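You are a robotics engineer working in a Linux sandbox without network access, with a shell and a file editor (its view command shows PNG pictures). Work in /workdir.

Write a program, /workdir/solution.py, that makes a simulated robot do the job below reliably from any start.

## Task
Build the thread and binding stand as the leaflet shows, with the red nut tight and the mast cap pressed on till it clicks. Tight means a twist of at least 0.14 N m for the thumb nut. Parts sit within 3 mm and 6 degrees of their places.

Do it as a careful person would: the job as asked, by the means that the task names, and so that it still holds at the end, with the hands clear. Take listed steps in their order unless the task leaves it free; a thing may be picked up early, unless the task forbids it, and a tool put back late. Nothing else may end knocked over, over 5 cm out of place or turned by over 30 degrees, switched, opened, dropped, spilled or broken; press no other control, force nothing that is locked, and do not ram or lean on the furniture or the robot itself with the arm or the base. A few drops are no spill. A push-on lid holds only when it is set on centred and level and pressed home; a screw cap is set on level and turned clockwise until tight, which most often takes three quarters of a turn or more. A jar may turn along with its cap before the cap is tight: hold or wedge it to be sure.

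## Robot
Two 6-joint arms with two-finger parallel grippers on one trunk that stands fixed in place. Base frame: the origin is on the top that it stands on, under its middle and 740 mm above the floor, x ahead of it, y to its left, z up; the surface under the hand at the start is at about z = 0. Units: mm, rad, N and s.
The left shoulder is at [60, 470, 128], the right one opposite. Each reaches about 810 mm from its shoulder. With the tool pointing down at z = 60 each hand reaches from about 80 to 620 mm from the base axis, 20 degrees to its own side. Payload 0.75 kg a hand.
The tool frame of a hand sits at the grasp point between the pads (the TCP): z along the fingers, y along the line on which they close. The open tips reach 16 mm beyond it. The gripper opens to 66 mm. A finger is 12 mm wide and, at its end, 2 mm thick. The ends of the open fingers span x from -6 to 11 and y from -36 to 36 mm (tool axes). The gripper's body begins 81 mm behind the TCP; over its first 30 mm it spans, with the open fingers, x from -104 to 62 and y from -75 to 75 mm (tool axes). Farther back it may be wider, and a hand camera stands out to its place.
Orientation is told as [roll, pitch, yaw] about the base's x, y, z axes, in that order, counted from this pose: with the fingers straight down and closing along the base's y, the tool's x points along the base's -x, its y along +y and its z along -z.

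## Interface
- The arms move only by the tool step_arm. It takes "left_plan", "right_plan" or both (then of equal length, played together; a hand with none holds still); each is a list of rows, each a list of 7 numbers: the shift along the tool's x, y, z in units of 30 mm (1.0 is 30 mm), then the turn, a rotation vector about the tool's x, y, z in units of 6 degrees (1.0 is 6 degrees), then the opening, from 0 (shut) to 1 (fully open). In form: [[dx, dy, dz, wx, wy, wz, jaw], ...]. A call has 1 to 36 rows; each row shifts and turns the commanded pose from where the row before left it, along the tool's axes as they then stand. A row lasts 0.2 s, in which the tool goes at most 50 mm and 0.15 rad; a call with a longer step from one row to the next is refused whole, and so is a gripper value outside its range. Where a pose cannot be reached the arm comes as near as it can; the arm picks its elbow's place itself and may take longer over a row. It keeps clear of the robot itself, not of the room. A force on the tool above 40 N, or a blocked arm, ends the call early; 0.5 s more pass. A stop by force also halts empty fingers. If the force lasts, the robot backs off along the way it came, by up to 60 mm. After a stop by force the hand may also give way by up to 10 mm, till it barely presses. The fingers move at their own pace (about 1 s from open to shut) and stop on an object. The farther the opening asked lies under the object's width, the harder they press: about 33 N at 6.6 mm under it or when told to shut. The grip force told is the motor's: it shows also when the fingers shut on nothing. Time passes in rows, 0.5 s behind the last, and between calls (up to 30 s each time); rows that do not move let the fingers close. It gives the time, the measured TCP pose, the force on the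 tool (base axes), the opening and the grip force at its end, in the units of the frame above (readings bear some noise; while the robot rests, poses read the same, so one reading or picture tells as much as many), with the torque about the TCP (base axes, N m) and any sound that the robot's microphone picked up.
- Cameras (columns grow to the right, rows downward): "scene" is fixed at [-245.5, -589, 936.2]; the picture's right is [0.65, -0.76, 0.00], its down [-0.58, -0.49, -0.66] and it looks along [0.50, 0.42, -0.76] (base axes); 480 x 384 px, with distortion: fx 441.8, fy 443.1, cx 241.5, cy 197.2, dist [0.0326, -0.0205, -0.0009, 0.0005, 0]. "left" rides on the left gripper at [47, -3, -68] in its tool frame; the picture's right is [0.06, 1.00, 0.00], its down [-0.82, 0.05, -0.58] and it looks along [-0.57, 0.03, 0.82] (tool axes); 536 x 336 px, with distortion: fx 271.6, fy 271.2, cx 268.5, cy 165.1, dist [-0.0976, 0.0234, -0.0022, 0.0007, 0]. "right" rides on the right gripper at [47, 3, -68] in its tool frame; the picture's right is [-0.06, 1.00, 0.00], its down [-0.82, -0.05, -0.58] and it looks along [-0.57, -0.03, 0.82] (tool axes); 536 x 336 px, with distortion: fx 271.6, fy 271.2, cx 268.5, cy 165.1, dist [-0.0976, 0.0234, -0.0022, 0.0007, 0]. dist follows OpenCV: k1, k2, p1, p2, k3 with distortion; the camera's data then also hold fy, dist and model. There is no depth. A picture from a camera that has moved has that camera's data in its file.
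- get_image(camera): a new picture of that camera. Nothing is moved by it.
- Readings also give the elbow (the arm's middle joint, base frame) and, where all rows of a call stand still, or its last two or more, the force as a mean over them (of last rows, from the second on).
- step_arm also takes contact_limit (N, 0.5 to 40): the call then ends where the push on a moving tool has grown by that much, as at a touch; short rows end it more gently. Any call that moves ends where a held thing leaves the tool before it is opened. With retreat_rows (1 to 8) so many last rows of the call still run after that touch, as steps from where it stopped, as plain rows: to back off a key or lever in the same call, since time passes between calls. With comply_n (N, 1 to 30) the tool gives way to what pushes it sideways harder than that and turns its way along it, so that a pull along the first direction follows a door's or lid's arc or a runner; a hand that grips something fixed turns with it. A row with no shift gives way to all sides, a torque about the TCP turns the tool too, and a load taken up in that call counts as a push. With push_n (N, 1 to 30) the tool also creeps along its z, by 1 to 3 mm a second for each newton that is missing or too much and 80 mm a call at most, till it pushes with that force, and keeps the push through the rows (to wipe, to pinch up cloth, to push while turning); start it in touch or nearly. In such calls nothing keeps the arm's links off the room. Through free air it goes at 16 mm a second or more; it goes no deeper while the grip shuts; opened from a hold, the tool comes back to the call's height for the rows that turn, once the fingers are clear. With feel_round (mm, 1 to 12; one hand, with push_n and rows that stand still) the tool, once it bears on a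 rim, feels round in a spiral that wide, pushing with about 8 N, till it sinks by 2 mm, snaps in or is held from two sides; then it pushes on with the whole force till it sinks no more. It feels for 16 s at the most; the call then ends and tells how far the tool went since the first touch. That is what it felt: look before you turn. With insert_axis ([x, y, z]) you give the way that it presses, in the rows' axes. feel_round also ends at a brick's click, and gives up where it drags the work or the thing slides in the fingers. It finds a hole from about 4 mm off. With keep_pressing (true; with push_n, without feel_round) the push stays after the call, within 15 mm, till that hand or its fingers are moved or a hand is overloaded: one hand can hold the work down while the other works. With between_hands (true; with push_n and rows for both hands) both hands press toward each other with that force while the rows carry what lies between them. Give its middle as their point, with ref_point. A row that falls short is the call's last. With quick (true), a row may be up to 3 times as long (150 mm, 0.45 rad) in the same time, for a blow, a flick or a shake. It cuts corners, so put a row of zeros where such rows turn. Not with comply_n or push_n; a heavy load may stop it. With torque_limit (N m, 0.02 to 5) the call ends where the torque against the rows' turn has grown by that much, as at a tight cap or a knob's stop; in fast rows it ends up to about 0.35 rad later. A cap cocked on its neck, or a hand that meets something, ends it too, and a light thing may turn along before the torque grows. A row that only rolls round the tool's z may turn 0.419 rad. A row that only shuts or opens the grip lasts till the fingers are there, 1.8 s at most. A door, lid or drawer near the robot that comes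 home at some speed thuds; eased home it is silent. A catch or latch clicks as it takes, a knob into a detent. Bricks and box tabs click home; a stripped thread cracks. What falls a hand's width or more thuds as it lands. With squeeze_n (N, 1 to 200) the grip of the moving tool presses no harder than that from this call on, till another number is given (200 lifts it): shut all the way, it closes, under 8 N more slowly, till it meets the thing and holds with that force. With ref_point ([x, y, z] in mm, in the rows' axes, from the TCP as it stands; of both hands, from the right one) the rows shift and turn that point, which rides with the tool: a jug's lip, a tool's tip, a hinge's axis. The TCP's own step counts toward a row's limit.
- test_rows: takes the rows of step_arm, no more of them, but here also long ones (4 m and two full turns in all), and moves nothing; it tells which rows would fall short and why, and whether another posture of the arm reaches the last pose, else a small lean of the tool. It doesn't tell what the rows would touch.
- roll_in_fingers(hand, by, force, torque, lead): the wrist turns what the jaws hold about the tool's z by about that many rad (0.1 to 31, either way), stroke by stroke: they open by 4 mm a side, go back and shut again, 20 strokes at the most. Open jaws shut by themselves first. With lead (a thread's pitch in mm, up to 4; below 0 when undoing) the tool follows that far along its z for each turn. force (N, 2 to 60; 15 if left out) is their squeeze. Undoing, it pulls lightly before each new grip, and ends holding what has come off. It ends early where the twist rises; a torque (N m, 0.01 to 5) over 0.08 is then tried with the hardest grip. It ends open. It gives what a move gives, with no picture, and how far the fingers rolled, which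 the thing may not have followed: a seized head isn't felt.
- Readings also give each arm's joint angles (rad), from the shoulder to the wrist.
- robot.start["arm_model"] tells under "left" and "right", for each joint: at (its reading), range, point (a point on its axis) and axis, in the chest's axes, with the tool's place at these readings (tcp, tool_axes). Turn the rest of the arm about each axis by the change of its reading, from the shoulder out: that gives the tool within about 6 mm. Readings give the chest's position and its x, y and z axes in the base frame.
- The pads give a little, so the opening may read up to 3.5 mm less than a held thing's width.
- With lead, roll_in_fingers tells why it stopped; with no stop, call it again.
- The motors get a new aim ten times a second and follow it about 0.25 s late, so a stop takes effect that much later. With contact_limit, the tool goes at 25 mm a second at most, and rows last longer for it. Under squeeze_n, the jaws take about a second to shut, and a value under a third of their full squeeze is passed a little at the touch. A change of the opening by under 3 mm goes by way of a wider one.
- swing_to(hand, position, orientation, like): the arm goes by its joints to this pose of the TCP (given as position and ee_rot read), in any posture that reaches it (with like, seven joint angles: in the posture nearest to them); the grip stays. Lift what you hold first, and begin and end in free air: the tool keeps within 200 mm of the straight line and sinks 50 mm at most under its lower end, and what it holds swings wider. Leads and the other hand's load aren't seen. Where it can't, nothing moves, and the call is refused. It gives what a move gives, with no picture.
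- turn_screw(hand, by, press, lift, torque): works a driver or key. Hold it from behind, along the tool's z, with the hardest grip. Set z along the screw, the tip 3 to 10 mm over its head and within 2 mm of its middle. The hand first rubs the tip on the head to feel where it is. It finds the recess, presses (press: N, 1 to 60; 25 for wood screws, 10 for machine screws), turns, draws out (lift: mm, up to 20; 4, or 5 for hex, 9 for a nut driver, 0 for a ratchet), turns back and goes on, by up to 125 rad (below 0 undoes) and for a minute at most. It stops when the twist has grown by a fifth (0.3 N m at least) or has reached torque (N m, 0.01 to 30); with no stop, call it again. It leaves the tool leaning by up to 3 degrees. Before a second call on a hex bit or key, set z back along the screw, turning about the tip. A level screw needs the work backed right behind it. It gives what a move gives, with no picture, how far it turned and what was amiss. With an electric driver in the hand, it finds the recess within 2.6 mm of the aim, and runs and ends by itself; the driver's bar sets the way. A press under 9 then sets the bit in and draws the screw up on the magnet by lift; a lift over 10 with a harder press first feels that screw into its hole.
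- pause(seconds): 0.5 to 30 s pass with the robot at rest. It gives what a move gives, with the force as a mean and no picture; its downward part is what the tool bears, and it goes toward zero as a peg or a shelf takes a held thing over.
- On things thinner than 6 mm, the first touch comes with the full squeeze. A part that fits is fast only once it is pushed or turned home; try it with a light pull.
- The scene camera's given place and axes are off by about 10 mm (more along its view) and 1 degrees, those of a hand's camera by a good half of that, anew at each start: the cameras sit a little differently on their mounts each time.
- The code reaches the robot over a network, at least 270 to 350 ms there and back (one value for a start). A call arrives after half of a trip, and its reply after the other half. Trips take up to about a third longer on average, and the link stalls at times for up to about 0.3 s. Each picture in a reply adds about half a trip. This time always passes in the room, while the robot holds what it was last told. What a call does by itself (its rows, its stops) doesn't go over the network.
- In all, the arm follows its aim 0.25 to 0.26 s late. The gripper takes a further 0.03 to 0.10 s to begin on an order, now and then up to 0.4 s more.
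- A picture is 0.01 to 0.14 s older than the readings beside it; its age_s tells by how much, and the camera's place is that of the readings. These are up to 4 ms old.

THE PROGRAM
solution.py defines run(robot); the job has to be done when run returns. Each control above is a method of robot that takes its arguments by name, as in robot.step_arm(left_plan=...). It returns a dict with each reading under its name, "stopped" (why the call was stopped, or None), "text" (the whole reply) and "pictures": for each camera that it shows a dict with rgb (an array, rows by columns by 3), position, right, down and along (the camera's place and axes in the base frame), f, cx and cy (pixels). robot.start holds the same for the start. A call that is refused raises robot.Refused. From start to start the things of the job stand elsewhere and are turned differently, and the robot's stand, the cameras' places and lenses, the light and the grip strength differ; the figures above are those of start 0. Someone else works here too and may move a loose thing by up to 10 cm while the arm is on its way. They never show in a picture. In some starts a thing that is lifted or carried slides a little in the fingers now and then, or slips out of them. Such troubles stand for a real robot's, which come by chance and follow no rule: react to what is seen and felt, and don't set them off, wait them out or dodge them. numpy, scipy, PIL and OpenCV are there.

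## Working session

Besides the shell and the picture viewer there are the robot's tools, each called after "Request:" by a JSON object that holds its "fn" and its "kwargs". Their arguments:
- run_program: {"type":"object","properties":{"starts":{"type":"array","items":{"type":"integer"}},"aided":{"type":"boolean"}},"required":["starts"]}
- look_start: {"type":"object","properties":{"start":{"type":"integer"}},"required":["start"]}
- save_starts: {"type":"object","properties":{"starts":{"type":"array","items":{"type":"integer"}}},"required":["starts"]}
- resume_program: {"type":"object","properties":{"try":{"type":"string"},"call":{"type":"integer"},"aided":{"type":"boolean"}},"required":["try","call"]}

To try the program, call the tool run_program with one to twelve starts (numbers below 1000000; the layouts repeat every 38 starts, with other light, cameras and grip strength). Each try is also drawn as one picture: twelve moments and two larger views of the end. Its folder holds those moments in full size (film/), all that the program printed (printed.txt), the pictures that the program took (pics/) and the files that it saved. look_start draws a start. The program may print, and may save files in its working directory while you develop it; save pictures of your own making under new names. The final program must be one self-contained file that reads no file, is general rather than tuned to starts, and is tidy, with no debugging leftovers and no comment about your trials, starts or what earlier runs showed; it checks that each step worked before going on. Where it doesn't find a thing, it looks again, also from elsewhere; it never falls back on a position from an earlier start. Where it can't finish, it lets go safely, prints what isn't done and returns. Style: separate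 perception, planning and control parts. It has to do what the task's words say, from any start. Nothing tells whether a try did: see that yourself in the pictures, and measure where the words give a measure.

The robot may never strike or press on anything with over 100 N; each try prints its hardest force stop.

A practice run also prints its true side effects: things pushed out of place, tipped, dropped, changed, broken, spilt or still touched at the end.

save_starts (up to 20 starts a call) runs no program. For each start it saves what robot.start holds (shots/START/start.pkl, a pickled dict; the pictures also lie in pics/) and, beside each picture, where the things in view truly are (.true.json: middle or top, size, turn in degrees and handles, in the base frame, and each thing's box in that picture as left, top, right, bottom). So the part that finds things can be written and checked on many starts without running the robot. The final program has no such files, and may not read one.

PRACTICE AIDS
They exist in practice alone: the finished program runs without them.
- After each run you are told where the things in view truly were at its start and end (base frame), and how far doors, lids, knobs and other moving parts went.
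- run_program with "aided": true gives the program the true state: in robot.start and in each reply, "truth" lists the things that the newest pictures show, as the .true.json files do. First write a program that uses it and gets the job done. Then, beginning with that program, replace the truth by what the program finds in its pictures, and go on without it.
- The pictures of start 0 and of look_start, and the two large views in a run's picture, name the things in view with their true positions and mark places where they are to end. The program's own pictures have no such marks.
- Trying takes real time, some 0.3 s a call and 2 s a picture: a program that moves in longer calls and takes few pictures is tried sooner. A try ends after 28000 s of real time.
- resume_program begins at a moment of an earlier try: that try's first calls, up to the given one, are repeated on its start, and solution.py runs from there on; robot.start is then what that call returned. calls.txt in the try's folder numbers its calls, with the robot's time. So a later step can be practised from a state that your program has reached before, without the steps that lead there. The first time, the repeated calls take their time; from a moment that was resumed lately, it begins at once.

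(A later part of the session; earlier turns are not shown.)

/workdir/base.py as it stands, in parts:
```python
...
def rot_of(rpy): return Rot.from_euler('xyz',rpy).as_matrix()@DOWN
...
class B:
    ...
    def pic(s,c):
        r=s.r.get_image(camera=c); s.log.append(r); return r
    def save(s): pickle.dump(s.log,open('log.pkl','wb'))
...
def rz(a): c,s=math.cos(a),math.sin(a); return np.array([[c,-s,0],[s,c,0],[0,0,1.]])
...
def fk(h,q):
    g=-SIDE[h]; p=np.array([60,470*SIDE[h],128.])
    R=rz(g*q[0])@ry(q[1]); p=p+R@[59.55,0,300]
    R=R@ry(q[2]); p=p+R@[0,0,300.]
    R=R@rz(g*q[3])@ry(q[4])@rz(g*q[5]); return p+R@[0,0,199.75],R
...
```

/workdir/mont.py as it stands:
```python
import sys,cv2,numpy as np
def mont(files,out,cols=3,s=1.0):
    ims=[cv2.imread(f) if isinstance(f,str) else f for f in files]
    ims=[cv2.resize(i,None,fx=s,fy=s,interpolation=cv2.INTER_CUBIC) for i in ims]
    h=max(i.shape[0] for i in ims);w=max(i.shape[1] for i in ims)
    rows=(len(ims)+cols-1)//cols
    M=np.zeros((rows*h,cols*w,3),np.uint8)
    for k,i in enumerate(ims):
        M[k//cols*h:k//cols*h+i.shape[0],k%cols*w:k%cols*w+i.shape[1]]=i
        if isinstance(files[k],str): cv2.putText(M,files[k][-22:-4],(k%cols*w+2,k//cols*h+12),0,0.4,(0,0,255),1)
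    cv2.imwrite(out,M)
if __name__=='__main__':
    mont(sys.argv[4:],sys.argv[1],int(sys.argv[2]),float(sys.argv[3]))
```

View /workdir/v/a.png

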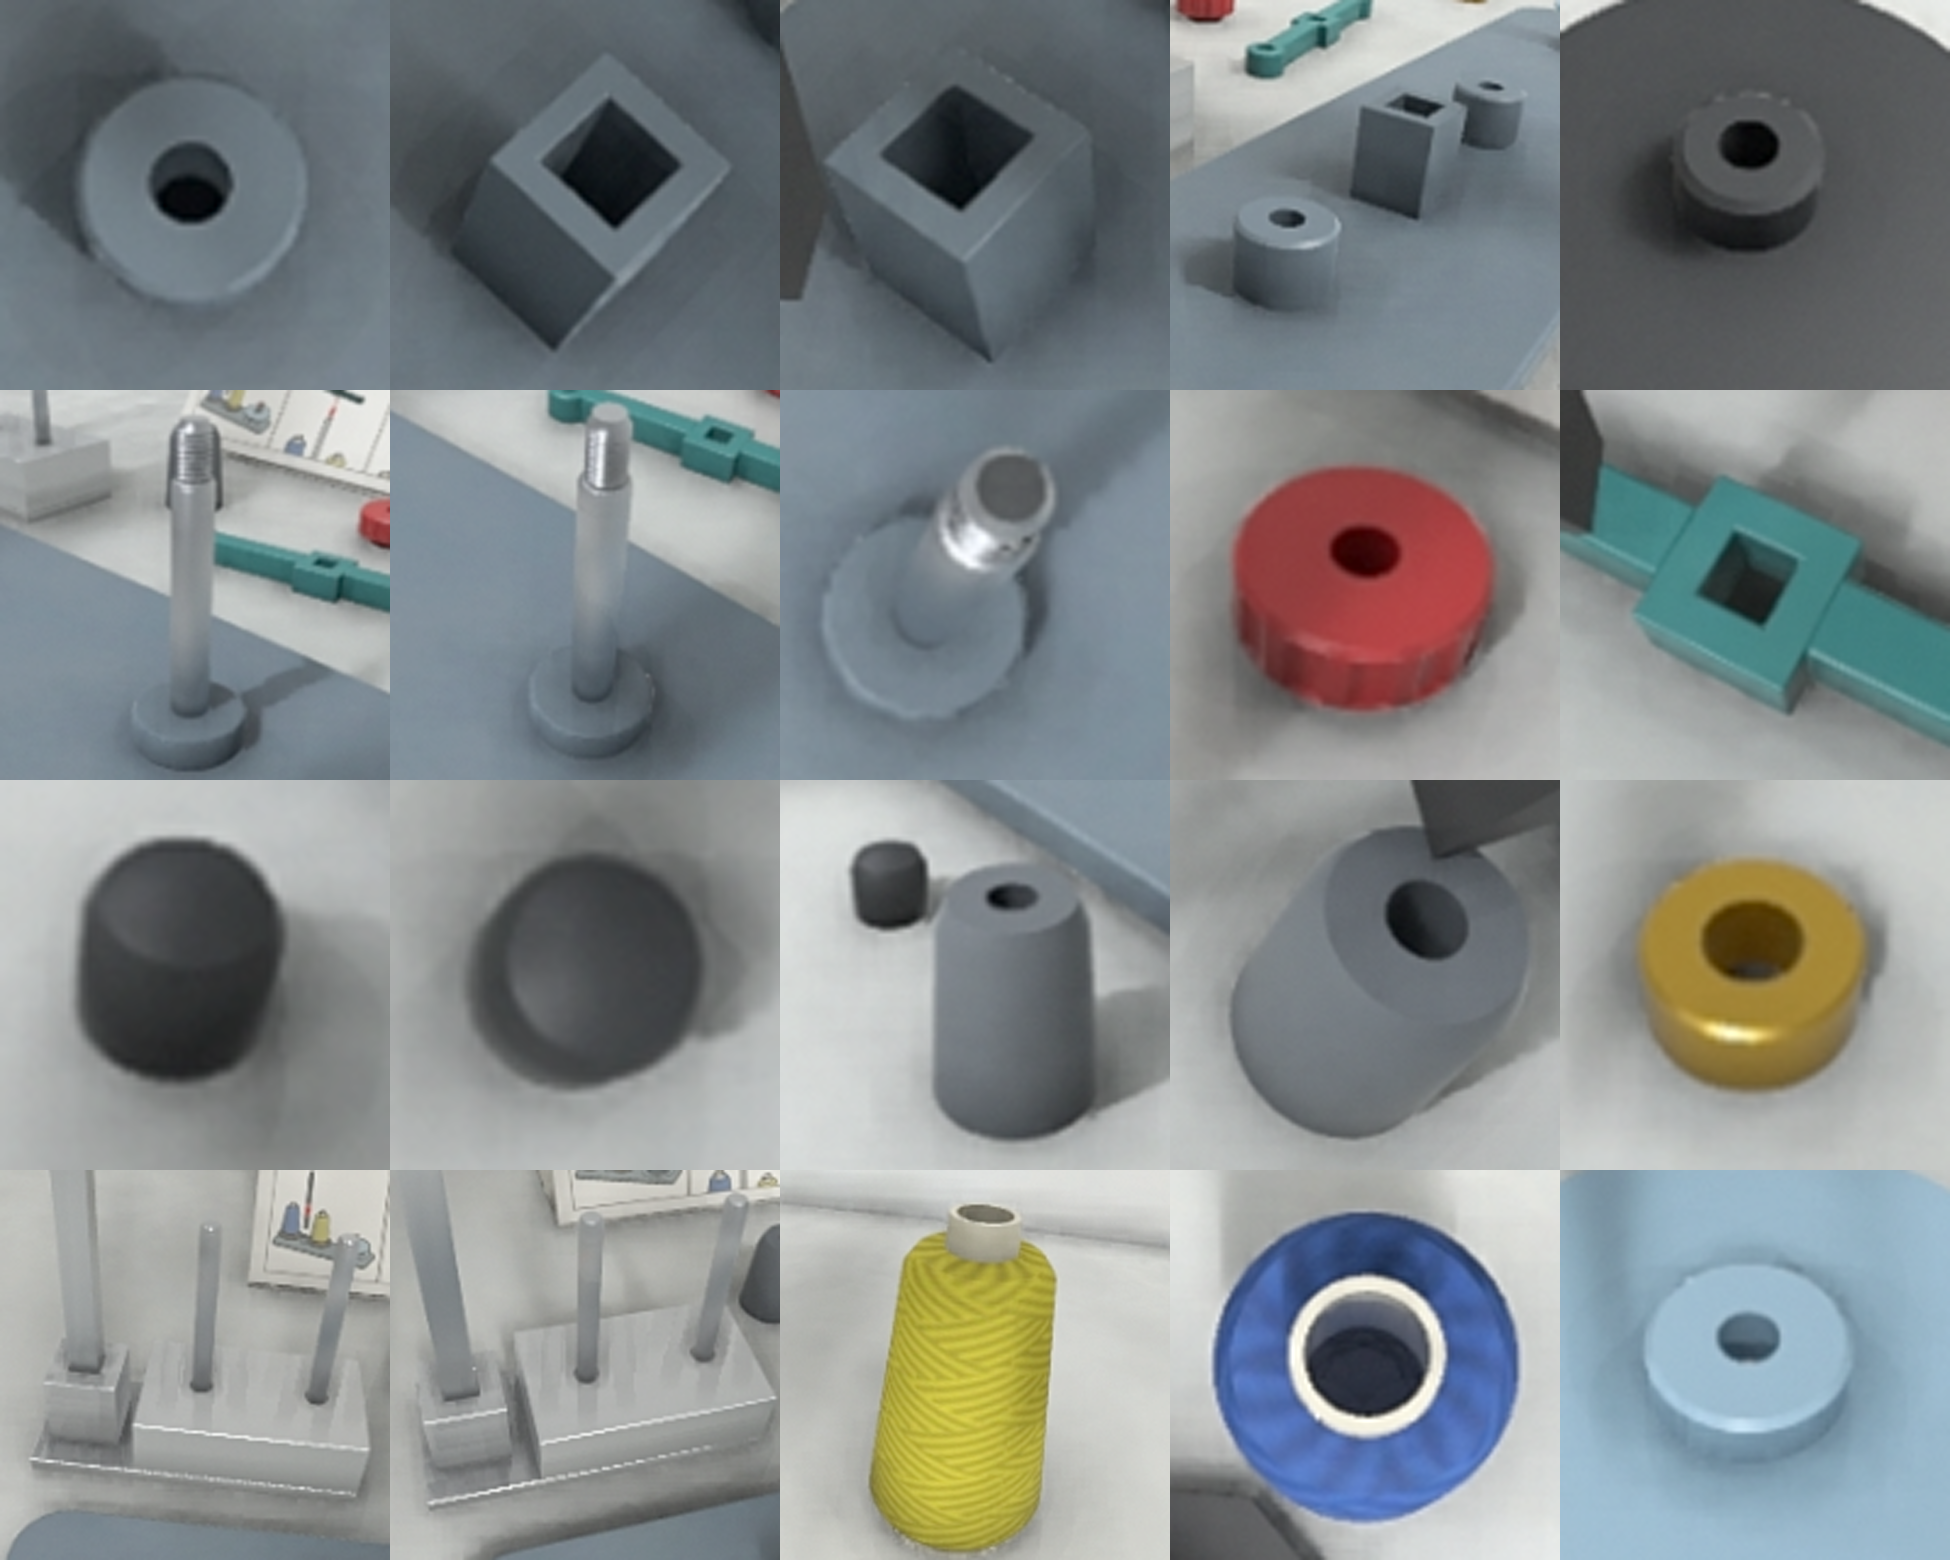

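```bash
mkdir -p /workdir/dev && cd /workdir && cat > dev/ed.py <<'E'
"""offline edge model tools"""
import numpy as np, cv2, math, pickle, json
from scipy.spatial.transform import Rotation as Rot
from scipy.ndimage import map_coordinates
import sys; sys.path.insert(0,'/workdir')
from base import *
def expm(v): return cv2.Rodrigues(np.asarray(v,float))[0]
def logm(R): return Rot.from_matrix(R).as_rotvec()
class Cam:
    def __init__(s,pic):
        s.f=np.array([pic['f'],pic['fy']]); s.c=np.array([pic['cx'],pic['cy']]); s.d=np.array(pic['dist'])
        s.rgb=pic['rgb']; s.h,s.w=s.rgb.shape[:2]
        s.p=np.array(pic['position'],float); s.R=Rot.from_matrix(np.array([pic['right'],pic['down'],pic['along']]).T).as_matrix()
        s.p0=s.p.copy(); s.R0=s.R.copy(); s.mask=None
        s.img=cv2.GaussianBlur(s.rgb.astype(np.float32),(0,0),0.6)
    def pix(s,c):
        x=c[...,0]/c[...,2];y=c[...,1]/c[...,2];k1,k2,p1,p2,k3=s.d;r2=x*x+y*y;g=1+r2*(k1+r2*(k2+r2*k3))
        return np.stack([x*g+2*p1*x*y+p2*(r2+2*x*x),y*g+p1*(r2+2*y*y)+2*p2*x*y],-1)*s.f+s.c
    def proj(s,P): return s.pix((P-s.p)@s.R)
    def ray(s,uv):
        x=cv2.undistortPointsIter(np.array(uv,float).reshape(-1,1,2),np.array([[s.f[0],0,s.c[0]],[0,s.f[1],s.c[1]],[0,0,1]]),s.d,None,None,(3,30,1e-6))[:,0]
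        return np.c_[x,np.ones(len(x))]@s.R.T
    def hit(s,uv,z):
        d=s.ray(uv); return s.p+d*((z-s.p[2])/d[:,2])[:,None]
class Shape:
    def __init__(s): s.E=[];s.K=[];s.rounds=[];s.boxes=[]
    # edge: A(x,y,z,r),B(x,y,z,r); kind,(a0,a1),silhouette only
    def rim(s,z,r,x=0,y=0,arc=(0,2*np.pi),sil=False): s.E.append([x,y,z,r,x,y,z,r]); s.K.append((0,*arc,sil)); return s
    def line(s,a,b,sil=False): s.E.append([*a,0,*b,0]); s.K.append((2,0,0,sil)); return s
    def side(s,z0,r0,z1,r1,x=0,y=0): s.E.append([x,y,z0,r0,x,y,z1,r1]); s.K.append((1,0,0,True)); return s
    def turn(s,z0,z1,r0,r1=None,x=0,y=0,foot=True,top=True,sil=False):
        r1=r0 if r1 is None else r1
        s.rounds.append([x,y,z0,r0,z1,r1]); s.side(z0,r0,z1,r1,x,y)
        if foot: s.rim(z0,r0,x,y,sil=(foot=='s'))
        if top: s.rim(z1,r1,x,y,sil=(top=='s'))
        return s
    def rect(s,z,a,b,x=0,y=0):
        c=[(x-a,y-b,z),(x+a,y-b,z),(x+a,y+b,z),(x-a,y+b,z)]
        for i in range(4): s.line(c[i],c[(i+1)%4])
        return s
    def box(s,z0,z1,a,b,x=0,y=0,foot=True):
        s.boxes.append([x-a,y-b,z0,x+a,y+b,z1]); s.rect(z1,a,b,x,y)
        if foot: s.rect(z0,a,b,x,y)
        for i in(-a,a):
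            for j in(-b,b): s.line((x+i,y+j,z0),(x+i,y+j,z1))
        return s
    def done(s):
        s.E=np.array(s.E,float);s.K=np.array(s.K,float);s.rounds=np.array(s.rounds,float).reshape(-1,6);s.boxes=np.array(s.boxes,float).reshape(-1,6);return s
    def hides(s,P,eye,t0=0.,t1=1.,m=0.12):
        D=eye-P; D=np.where(np.abs(D)<1e-9,1e-9,D); out=np.zeros(len(P),bool)
        if len(s.rounds):
            x,y,z0,r0,z1,r1=s.rounds.T[:,:,None]
            a=(z0+m-P[:,2])/D[:,2];b=(z1-m-P[:,2])/D[:,2];lo=np.maximum(np.minimum(a,b),t0);hi=np.minimum(np.maximum(a,b),t1)
            k=(r1-r0)/(z1-z0);px=P[:,0]-x;py=P[:,1]-y;pr=r0-m+k*(P[:,2]-z0);dr=k*D[:,2]
            A=D[:,0]**2+D[:,1]**2-dr**2;Bq=px*D[:,0]+py*D[:,1]-pr*dr;C=px**2+py**2-pr**2
            tm=np.clip(-Bq/np.where(np.abs(A)<1e-9,1e-9,A),lo,hi)
            f=np.minimum.reduce([A*t*t+2*Bq*t+C for t in(lo,hi,tm)])
            out|=((f<0)&(lo<hi)).any(0)
        if len(s.boxes):
            a=(s.boxes[:,None,:3]+m-P)/D;b=(s.boxes[:,None,3:]-m-P)/D
            out|=(np.maximum(np.minimum(a,b).max(2),t0)<np.minimum(np.maximum(a,b).min(2),t1)).any(0)
        return out
    def samples(s,eye,f,gap=2.5):
        I=[];T=[];A=[]
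        for i,(e,k) in enumerate(zip(s.E,s.K)):
            sc=f/np.linalg.norm(eye-(e[:3]+e[4:7])/2)/gap
            if k[0]==0:
                n=max(3,int(e[3]*(k[2]-k[1])*sc)); a=k[1]+(np.arange(n)+.5)/n*(k[2]-k[1]); t=np.zeros(n)
            else:
                d=e[4:7]-e[:3]; v=eye-(e[:3]+e[4:7])/2; n=int(np.linalg.norm(np.cross(d,v))/np.linalg.norm(v)*sc)
                if n<2: continue
                t=(np.arange(1,n))/n; a=np.zeros(n-1)
                if k[0]==1:
                    v=eye-e[:3]; c=(e[3]+(e[7]-e[3])/(e[6]-e[2])*v[2])/math.hypot(v[0],v[1])
                    if abs(c)>.95: continue
                    b=math.atan2(v[1],v[0]); a=np.r_[a+b+math.acos(c),a+b-math.acos(c)]; t=np.r_[t,t]
            I.append(np.full(len(t),i));T.append(t);A.append(a)
        return np.concatenate(I),np.concatenate(T),np.concatenate(A)
    def points(s,I,T,A):
        e=s.E[I]; m=e[:,:4]*(1-T[:,None])+e[:,4:]*T[:,None]
        return m[:,:3]+m[:,3:]*np.c_[np.cos(A),np.sin(A),0*A]
class Thing:
    def __init__(s,kind,p,yaw=0.): s.kind=kind;s.p=np.array(p,float);s.R=rz(yaw)
def outline(cam,th,things,SH):
    sh=SH[th.kind]; eye=(cam.p-th.p)@th.R
    I,T,A=sh.samples(eye,cam.f[0]); L=sh.points(I,T,A); rim=sh.K[I,0]==0
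    L2=sh.points(I,T+0.01*~rim,A+0.01*rim)
    W=L@th.R.T+th.p; C=(W-cam.p)@cam.R
    ok=(C[:,2]>20)&(np.abs(C[:,0])<1.3*C[:,2])&(np.abs(C[:,1])<.9*C[:,2])
    I,T,A,L,L2,W=[v[ok] for v in(I,T,A,L,L2,W)]
    uv=cam.proj(W); d=cam.proj(L2@th.R.T+th.p)-uv; n=np.c_[-d[:,1],d[:,0]]/(np.linalg.norm(d,axis=1)[:,None]+1e-12)
    ok=(uv>4).all(1)&(uv[:,0]<cam.w-5)&(uv[:,1]<cam.h-5)
    if cam.mask is not None: ok[ok]=cam.mask[uv[ok,1].astype(int),uv[ok,0].astype(int)]==0
    if ok.any():
        ok&=~sh.hides(L,eye)
        ok&=~((sh.K[I,3]>0)&sh.hides(L,eye,-1,0))
        for o in things:
            if o is not th and ok.any(): ok&=~SH[o.kind].hides((W-o.p)@o.R,(cam.p-o.p)@o.R,m=-.8 if o.p[2]>th.p[2]+.5 or o.kind not in('base','rack') else 0.2)
    return dict(I=I[ok],T=T[ok],A=A[ok],L=L[ok],uv=uv[ok],n=n[ok])
def profile(cam,uv,n,R):
    s=np.arange(-R-1,R+1.01,.5); t=np.c_[n[:,1],-n[:,0]]; pr=0
    for o in(-.8,0,.8):
        X=((uv+o*t)[:,None]+s[None,:,None]*n[:,None]).astype(np.float32)
        pr=pr+cv2.remap(cam.img,X[...,0],X[...,1],cv2.INTER_CUBIC,borderMode=cv2.BORDER_REPLICATE)/3
    g=np.linalg.norm(pr[:,2:]-pr[:,:-2],axis=2)/1.732
    return s[1:-1],g
def search(cam,uv,n,R):
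    s,g=profile(cam,uv,n,R)
    pk=(g[:,1:-1]>=g[:,:-2])&(g[:,1:-1]>g[:,2:])
    sc=pk*np.sqrt(g[:,1:-1])*np.exp(-.5*(s[1:-1]/(.6*R))**2)
    j=sc.argmax(1)+1;r=np.arange(len(j));a,b,c=g[r,j-1],g[r,j],g[r,j+1]
    off=s[j]+.25*(a-c)/np.minimum(a-2*b+c,-1e-6)
    return np.where(sc.max(1)>0,off,0),np.where(sc.max(1)>0,b,0)
def draw(cam,things,SH,k=3):
    im=cv2.resize(cam.rgb[...,::-1],None,fx=k,fy=k,interpolation=cv2.INTER_CUBIC)
    for th in things:
        for u in outline(cam,th,things,SH)['uv']: cv2.circle(im,tuple(((u+.5)*k*16-8).astype(int)),12,(255,0,255),-1,cv2.LINE_AA,4)
    return im
def load(run):
    log=pickle.load(open(f'/workdir/runs/{run}/log.pkl','rb')); out=[]; last=None; hist=[]
    for r in log:
        if 'left_position' in r: last=r; hist.append(r)
        for h,p in r['pictures'].items():
            c=Cam(p); c.hand=h; c.read=last; c.hist=list(hist[-4:])
            if h!='scene': c.q=np.delete(last[h+'_joint angles'],2); c.tp=np.array(last[h+'_position']); c.tR=rot_of(last[h+'_ee_rot'])
            out.append(c)
    return out
E
cat > t.py <<'E'
import sys; sys.path.insert(0,'dev')
from ed import *
C=load('005_start0')
for h in('left','right'):
    S=np.array([c.rgb.astype(float).mean(2) for c in C if c.hand==h])
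    m=(np.percentile(S,80,axis=0)<95).astype(np.uint8)
    np.save(f'dev/mask_{h}.npy',m)
    cv2.imwrite(f'v/m_{h}.png',np.hstack([m*255,np.clip(np.median(S,0)*2,0,255)]))
L=[c for c in C if c.hand=='left'];R=[c for c in C if c.hand=='right']
c=L[9]; print(c.hit([[258,195]],27),c.hit([[172,286]],40)); 
c=L[15]; print(c.hit([[355,72],[263,198],[302,142]],30))
c=R[23]; print(c.hit([[263,170]],20))
c=R[17]; print(c.hit([[197,185],[300,225],[140,270]],12))
c=R[16]; print(c.hit([[197,145],[330,205],[230,232]],12))
c=R[36]; print(c.hit([[238,183]],12))
for c in C[::9]:
    p,Rr=fk(c.hand,c.q); print(p-c.tp,np.degrees(logm(Rr.T@c.tR)),c.tR.T@(c.p-c.tp),np.degrees(logm(c.tR.T@c.R)))
E
python3 t.py
```

```text
[[288.37  94.91  27.  ]] [[286.81  31.76  40.  ]]
[[280.68  72.92  30.  ]
 [286.15  -9.01  30.  ]
 [282.49  32.44  30.  ]]
[[ 288.17 -179.05   20.  ]]
[[ 435.82 -157.72   12.  ]
 [ 418.94 -100.78   12.  ]
 [ 496.38 -155.42   12.  ]]
[[ 422.83 -191.64   12.  ]
 [ 400.07  -75.67   12.  ]
 [ 473.15 -127.05   12.  ]]
[[192.65 -99.5   12.  ]]
[-0.1  -0.27  0.12] [-0.07 -0.01 -0.06] [ 48.56  -2.35 -68.06] [-28.02 -26.39  83.6 ]
[-0.22 -0.11  0.51] [-0.01  0.03  0.02] [ 47.13  -3.64 -69.22] [-28.01 -26.36  83.62]
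[-0.59 -0.27 -0.86] [ 0.06 -0.06 -0.12] [ 47.27  -3.49 -68.95] [-28.36 -26.62  83.62]
[ 0.47  0.17 -0.02] [ 0.01  0.04 -0.04] [ 47.97  -3.11 -69.57] [-28.17 -26.48  83.57]
[-0.02  0.45  0.33] [ 0.08 -0.05  0.12] [ 47.19   2.29 -67.7 ] [-26.86 -28.39  90.23]
[-0.23 -0.32 -0.45] [-0.04 -0.16  0.08] [ 46.18   1.88 -68.43] [-26.98 -28.62  90.13]
[-0.27  0.05 -0.27] [ 0.06 -0.1   0.01] [ 46.39   1.89 -69.13] [-26.81 -28.42  90.3 ]
[ 0.25 -0.42 -0.59] [ 0.13 -0.11 -0.07] [ 46.55   1.99 -67.69] [-26.97 -28.62  90.28][ WARN:0@1.601] global loadsave.cpp:1063 imwrite_ Unsupported depth image for selected encoder is fallbacked to CV_8U.
```

```bash
cd /workdir && cat > dev/geo.py <<'E'
from ed import *
G0=dict(bx=60,by=198,br=20,bz=12,bc=2,pA=140,pM=78,pB=16,pS=-134,sr=11.5,sh=4.4,sz=28,mo=11,mi=6.5,mz=42,tr=16,tz=20,ur=5,uz=76,vr=4,vz=90,
 plr=45,plt=2.5,plhr=11,plz=15,plh=4.4, fr=28,fh=11.5,fz=9, hr0=15,hr1=13,hz1=36,hr2=11,hz=41,hh=4.5,
 cr0=34,cr1=23,cz1=104,cr2=13,cz2=110,ctr=12.5,cz=120,ch=10, gr=19,gh=5.4,gz=8, dr=64,dt=2.5,dhr=17,dz=15,dh=5.4, rr=47,rz=22,rh=19,rc=22,
 kr=11.5,kh=5.4,kz=12,nr=16,nz=12,nh=4.2,ar=8.5,az=15,az2=17,ar2=6, gl=62,gw=7,gez=12,ger=9,geh=4,gbz=10,gbx=10,gby=10,gi=4.4,gtz=12,
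 kx=23,ky0=-118,ky1=-24,kz1=30,kq=12,kqz=32,kpy=22,kpz=6,pr=4,pl=100,ml=226,mw=6,mt=4)
def shapes(g):
    g=type('G',(),g); S={}
    def new(n): S[n]=Shape(); return S[n]
    s=new('base')
    a,b=g.bx-g.br,g.by-g.br
    for z0,z1,r in((0,g.bz-g.bc,g.br),(g.bz-g.bc,g.bz,g.br-g.bc)):
        s.boxes+=[[-a-r,-b,z0,a+r,b,z1],[-a,-b-r,z0,a,b+r,z1]]
        for k,(i,j) in enumerate(((1,1),(-1,1),(-1,-1),(1,-1))): s.rounds.append([i*a,j*b,z0,r,z1,r])
    for z,r in((g.bz-g.bc,g.br),(g.bz,g.br-g.bc),(0.,g.br)):
        for k,(i,j) in enumerate(((1,1),(-1,1),(-1,-1),(1,-1))): s.rim(z,r,i*a,j*b,(k*np.pi/2,(k+1)*np.pi/2),sil=True)
        for i in(-1,1): s.line((i*(a+r),-b,z),(i*(a+r),b,z),True); s.line((-a,i*(b+r),z),(a,i*(b+r),z),True)
    for y in(g.pA,g.pB): s.turn(g.bz,g.sz,g.sr,y=y,foot=False).rim(g.sz,g.sh,0,y)
    s.box(g.bz,g.mz,g.mo,g.mo,y=g.pM).rect(g.mz,g.mi,g.mi,0,g.pM)
    s.turn(g.bz,g.tz,g.tr,y=g.pS,foot=False).turn(g.tz,g.uz,g.ur,y=g.pS,foot=False).turn(g.uz,g.vz,g.vr,y=g.pS,foot=False)
    new('cone plate').turn(0,g.plt,g.plr,foot='s',top='s').turn(g.plt,g.plz,g.plhr).rim(g.plz,g.plh)
    new('foam ring').turn(0,g.fz,g.fr,top='s').rim(g.fz,g.fh)
    new('cone holder').turn(0,g.hz1,g.hr0,g.hr1,top='s').turn(g.hz1,g.hz,g.hr1,g.hr2,foot=False).rim(g.hz,g.hh)
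    for n in('blue','yellow'): new(n+' thread cone').turn(0,g.cz1,g.cr0,g.cr1,top='s').turn(g.cz1,g.cz2,g.cr1,g.cr2,foot=False,top=False).turn(g.cz2,g.cz,g.ctr).rim(g.cz,g.ch)
    new('felt brake ring').turn(0,g.gz,g.gr,top='s').rim(g.gz,g.gh)
    new('reel disc').turn(0,g.dt,g.dr,foot='s',top='s').turn(g.dt,g.dz,g.dhr,foot=False).rim(g.dz,g.dh)
    new('small binding roll').turn(0,g.rz,g.rr,top='s').rim(g.rz,g.rh).rim(g.rz,g.rc)
    new('brass collar').turn(0,g.kz,g.kr,top='s').rim(g.kz,g.kh)
    new('nut').turn(0,g.nz,g.nr).rim(g.nz,g.nh)
    new('cap').turn(0,g.az,g.ar,top='s').turn(g.az,g.az2,g.ar,g.ar2,foot=False,top='s')
    s=new('guide arm').box(0,g.gtz,g.gbx,g.gby).rect(g.gtz,g.gi,g.gi)
    for i in(-1,1):
        s.turn(0,g.gez,g.ger,x=i*g.gl,top='s').rim(g.gez,g.geh,i*g.gl)
        s.boxes.append([min(0,i*g.gl),-g.gw,0,max(0,i*g.gl),g.gw,g.gbz])
        for j in(-1,1):
            for z in(0,g.gbz): s.line((i*g.gbx,j*g.gw,z),(i*(g.gl-7),j*g.gw,z),True)
    new('spool pin').turn(0,g.pl-1,g.pr,foot='s',top=False).turn(g.pl-1,g.pl,g.pr,g.pr-1,foot='s',top='s')
    new('square mast').box(0,g.ml,g.mw,g.mw).box(g.ml,246,g.mt,g.mt,foot=False)
    new('rack').box(0,g.kz1,g.kx,(g.ky1-g.ky0)/2,y=(g.ky1+g.ky0)/2).box(g.kpz,g.kqz,g.kq,g.kq)
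    return {k:v.done() for k,v in S.items()}
def coarse(cam,things,SH,R=30,roll=4):
    O=[outline(cam,t,things,SH) for t in things if t.kind not in('rack',)]
    uv=np.concatenate([o['uv'] for o in O]);n=np.concatenate([o['n'] for o in O])
    if len(uv)<30: return
    W=np.concatenate([o['L']@t.R.T+t.p for o,t in zip(O,[t for t in things if t.kind not in('rack',)])])
    k=max(1,len(uv)//250);W=W[::k];n=n[::k]
    im=cv2.GaussianBlur(cam.img,(0,0),1.5);gx=cv2.Sobel(im,-1,1,0)/8;gy=cv2.Sobel(im,-1,0,1)/8
    gx[cam.mask>0]=0;gy[cam.mask>0]=0
    def sc(R_,p):
        u=np.rint(cam.pix((W-p)@R_)).astype(int);x=np.clip(u[:,0],0,cam.w-1);y=np.clip(u[:,1],0,cam.h-1)
        return np.sqrt(np.minimum(np.linalg.norm(gx[y,x]*n[:,:1]+gy[y,x]*n[:,1:],axis=1),25)).sum()
    best=(0,)
    for r in np.radians(np.arange(-roll,roll+.1,2)):
        for a in np.arange(-R,R+1,3)/271:
            for b in np.arange(-R,R+1,3)/271:
                R_=cam.R@expm([a,b,r]); v=sc(R_,cam.p)
                if v>best[0]: best=(v,R_)
    cam.R=best[1]
def measure(cam,things,SH,R):
    M=[]
    for k,t in enumerate(things):
        if np.linalg.norm(t.p-cam.p)>(600 if t.kind=='base' else 480): continue
        o=outline(cam,t,things,SH)
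        if len(o['uv'])<8: continue
        off,g=search(cam,o['uv'],o['n'],R); ok=g>2.5
        o={a:b[ok] for a,b in o.items()}; o['m']=o['uv']+o['n']*off[ok,None]; o['w']=np.minimum(g[ok]/12,1); o['k']=k
        M.append(o)
    return M
def resid(cam,t,o,L=None): return ((cam.proj((o['L'] if L is None else L)@t.R.T+t.p)-o['m'])*o['n']).sum(1)
def jac(cam,t,o):
    W=o['L']@t.R.T+t.p; C=(W-cam.p)@cam.R; u=cam.pix(C)
    g=np.stack([((cam.pix(C+e*1e-2)-u)*o['n']).sum(1)*100 for e in np.eye(3)],1)@cam.R.T
    return ((u-o['m'])*o['n']).sum(1),g,W
def fitcam(cam,things,SH,Rs=(10,8,6,4,3,2),sp=10,sr=.06):
    for R in Rs:
        M=measure(cam,things,SH,R)
        for it in range(3):
            H=np.diag([1/sp**2]*3+[1/sr**2]*3);b=H@np.r_[cam.p-cam.p0,logm(cam.R@cam.R0.T)]
            for o in M:
                r,g,W=jac(cam,things[o['k']],o);J=-np.c_[g,np.cross(W-cam.p,g)];w=o['w']/(1+(r/(R*.3))**2)/R
                H+=J.T@(J*w[:,None]);b+=J.T@(w*r)
            d=-np.linalg.solve(H,b);cam.p=cam.p+d[:3];cam.R=expm(d[3:])@cam.R
    cam.H=H
def ba(C,things,G,free,R=3,tsig=.3,sp=10,sr=.06):
    SH=shapes(G); keys=list(free); SD=[shapes({**G,k:G[k]+.01}) for k in keys]
    nt=len(things);N=6*len(C)+6*nt+len(keys);H=np.zeros((N,N));b=np.zeros(N);rr=[]
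    for i,cam in enumerate(C):
        s=slice(6*i,6*i+6);P=np.diag([1/sp**2]*3+[1/sr**2]*3);H[s,s]+=P;b[s]+=P@np.r_[cam.p-cam.p0,logm(cam.R@cam.R0.T)]
        Hc=np.zeros((6,6));ra=[]
        for o in measure(cam,[t if getattr(t,'when',lambda i:True)(cam) else Thing(t.kind,(9e3,0,0)) for t in things],SH,R):
            t=things[o['k']];r,g,W=jac(cam,t,o);w=o['w']/(1+(r/(R*.25))**2)/R*2;rr.append(r);ra.append(r)
            J=[-np.c_[g,np.cross(W-cam.p,g)],np.c_[g,np.cross(W-t.p,g)]];ix=[*range(6*i,6*i+6),*range(6*len(C)+6*o['k'],6*len(C)+6*o['k']+6)]
            Hc+=J[0].T@(J[0]*w[:,None])
            for j,sd in enumerate(SD):
                if np.abs(sd[t.kind].E-SH[t.kind].E).max()>1e-6:
                    J.append((((sd[t.kind].points(o['I'],o['T'],o['A'])-o['L'])@t.R.T)*g).sum(1)[:,None]*100);ix.append(N-len(keys)+j)
            J=np.hstack(J);H[np.ix_(ix,ix)]+=J.T@(J*w[:,None]);b[ix]+=J.T@(w*r)
        cam.H=Hc; cam.res=np.median(np.abs(np.concatenate(ra))) if ra else 9
    for k,t in enumerate(things):
        s=slice(6*len(C)+6*k,6*len(C)+6*k+6);tr=getattr(t,'true',None);ti=.02 if t.kind in('spool pin','square mast') else 1e-4
        P=np.diag(1/np.array([tsig if tr is not None else 20]*2+[.01,ti,ti,.3])**2)
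        H[s,s]+=P;b[s]+=P@np.r_[t.p-(tr if tr is not None else t.p),np.cross([0,0,1],t.R[:,2])]
    for j,k in enumerate(keys): H[N-len(keys)+j,N-len(keys)+j]+=1/2.**2
    d=-np.linalg.solve(H,b)
    for i,cam in enumerate(C): cam.p=cam.p+d[6*i:6*i+3];cam.R=expm(d[6*i+3:6*i+6])@cam.R
    for k,t in enumerate(things): v=d[6*len(C)+6*k:];t.p=t.p+v[:3];t.R=expm(v[3:6])@t.R
    for j,k in enumerate(keys): G[k]+=d[N-len(keys)+j]
    return np.median(np.abs(np.concatenate(rr)))
def true_things(s):
    T=[]
    for t in json.load(open(f'/workdir/shots/{s}/pics/000_scene.true.json'))['things']:
        th=Thing(t['name'],[*t['centre'][:2],t['foot_top_z'][0]],np.radians(t['yaw']));th.true=th.p.copy();T.append(th)
    return T
def setmask(C):
    for c in C:
        m=np.load(f'/workdir/dev/mask_{c.hand}.npy'); m=cv2.morphologyEx(m,cv2.MORPH_CLOSE,np.ones((9,9),np.uint8)); c.mask=cv2.dilate(m,np.ones((9,9),np.uint8))
E
cat > t.py <<'E'
import sys; sys.path.insert(0,'dev')
from geo import *
from mont import mont
C=load('005_start0')[1:]; setmask(C)
T=true_things(0); T[2].p[:2]=T[2].true[:2]=285,300
T+=[Thing('base',(280,-45,0)),Thing('nut',(470,-118,0)),Thing('cap',(181,-96,0)),Thing('guide arm',(405,-130,0),np.radians(100)),Thing('rack',(405,138,0))]
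SH=shapes(G0)
for c in C: coarse(c,T,SH)
pickle.dump((C,T),open('dev/ba0.pkl','wb'))
mont([draw(C[i],T,SH,1) for i in(7,8,9,10,14,15,16,17,18,19,20,24,33,40,44,45,50,51,54,60)],'v/a.png',4,.9)
E
time python3 t.py
```

```text
real	0m48.683s
user	0m47.378s
sys	0m1.468s
```

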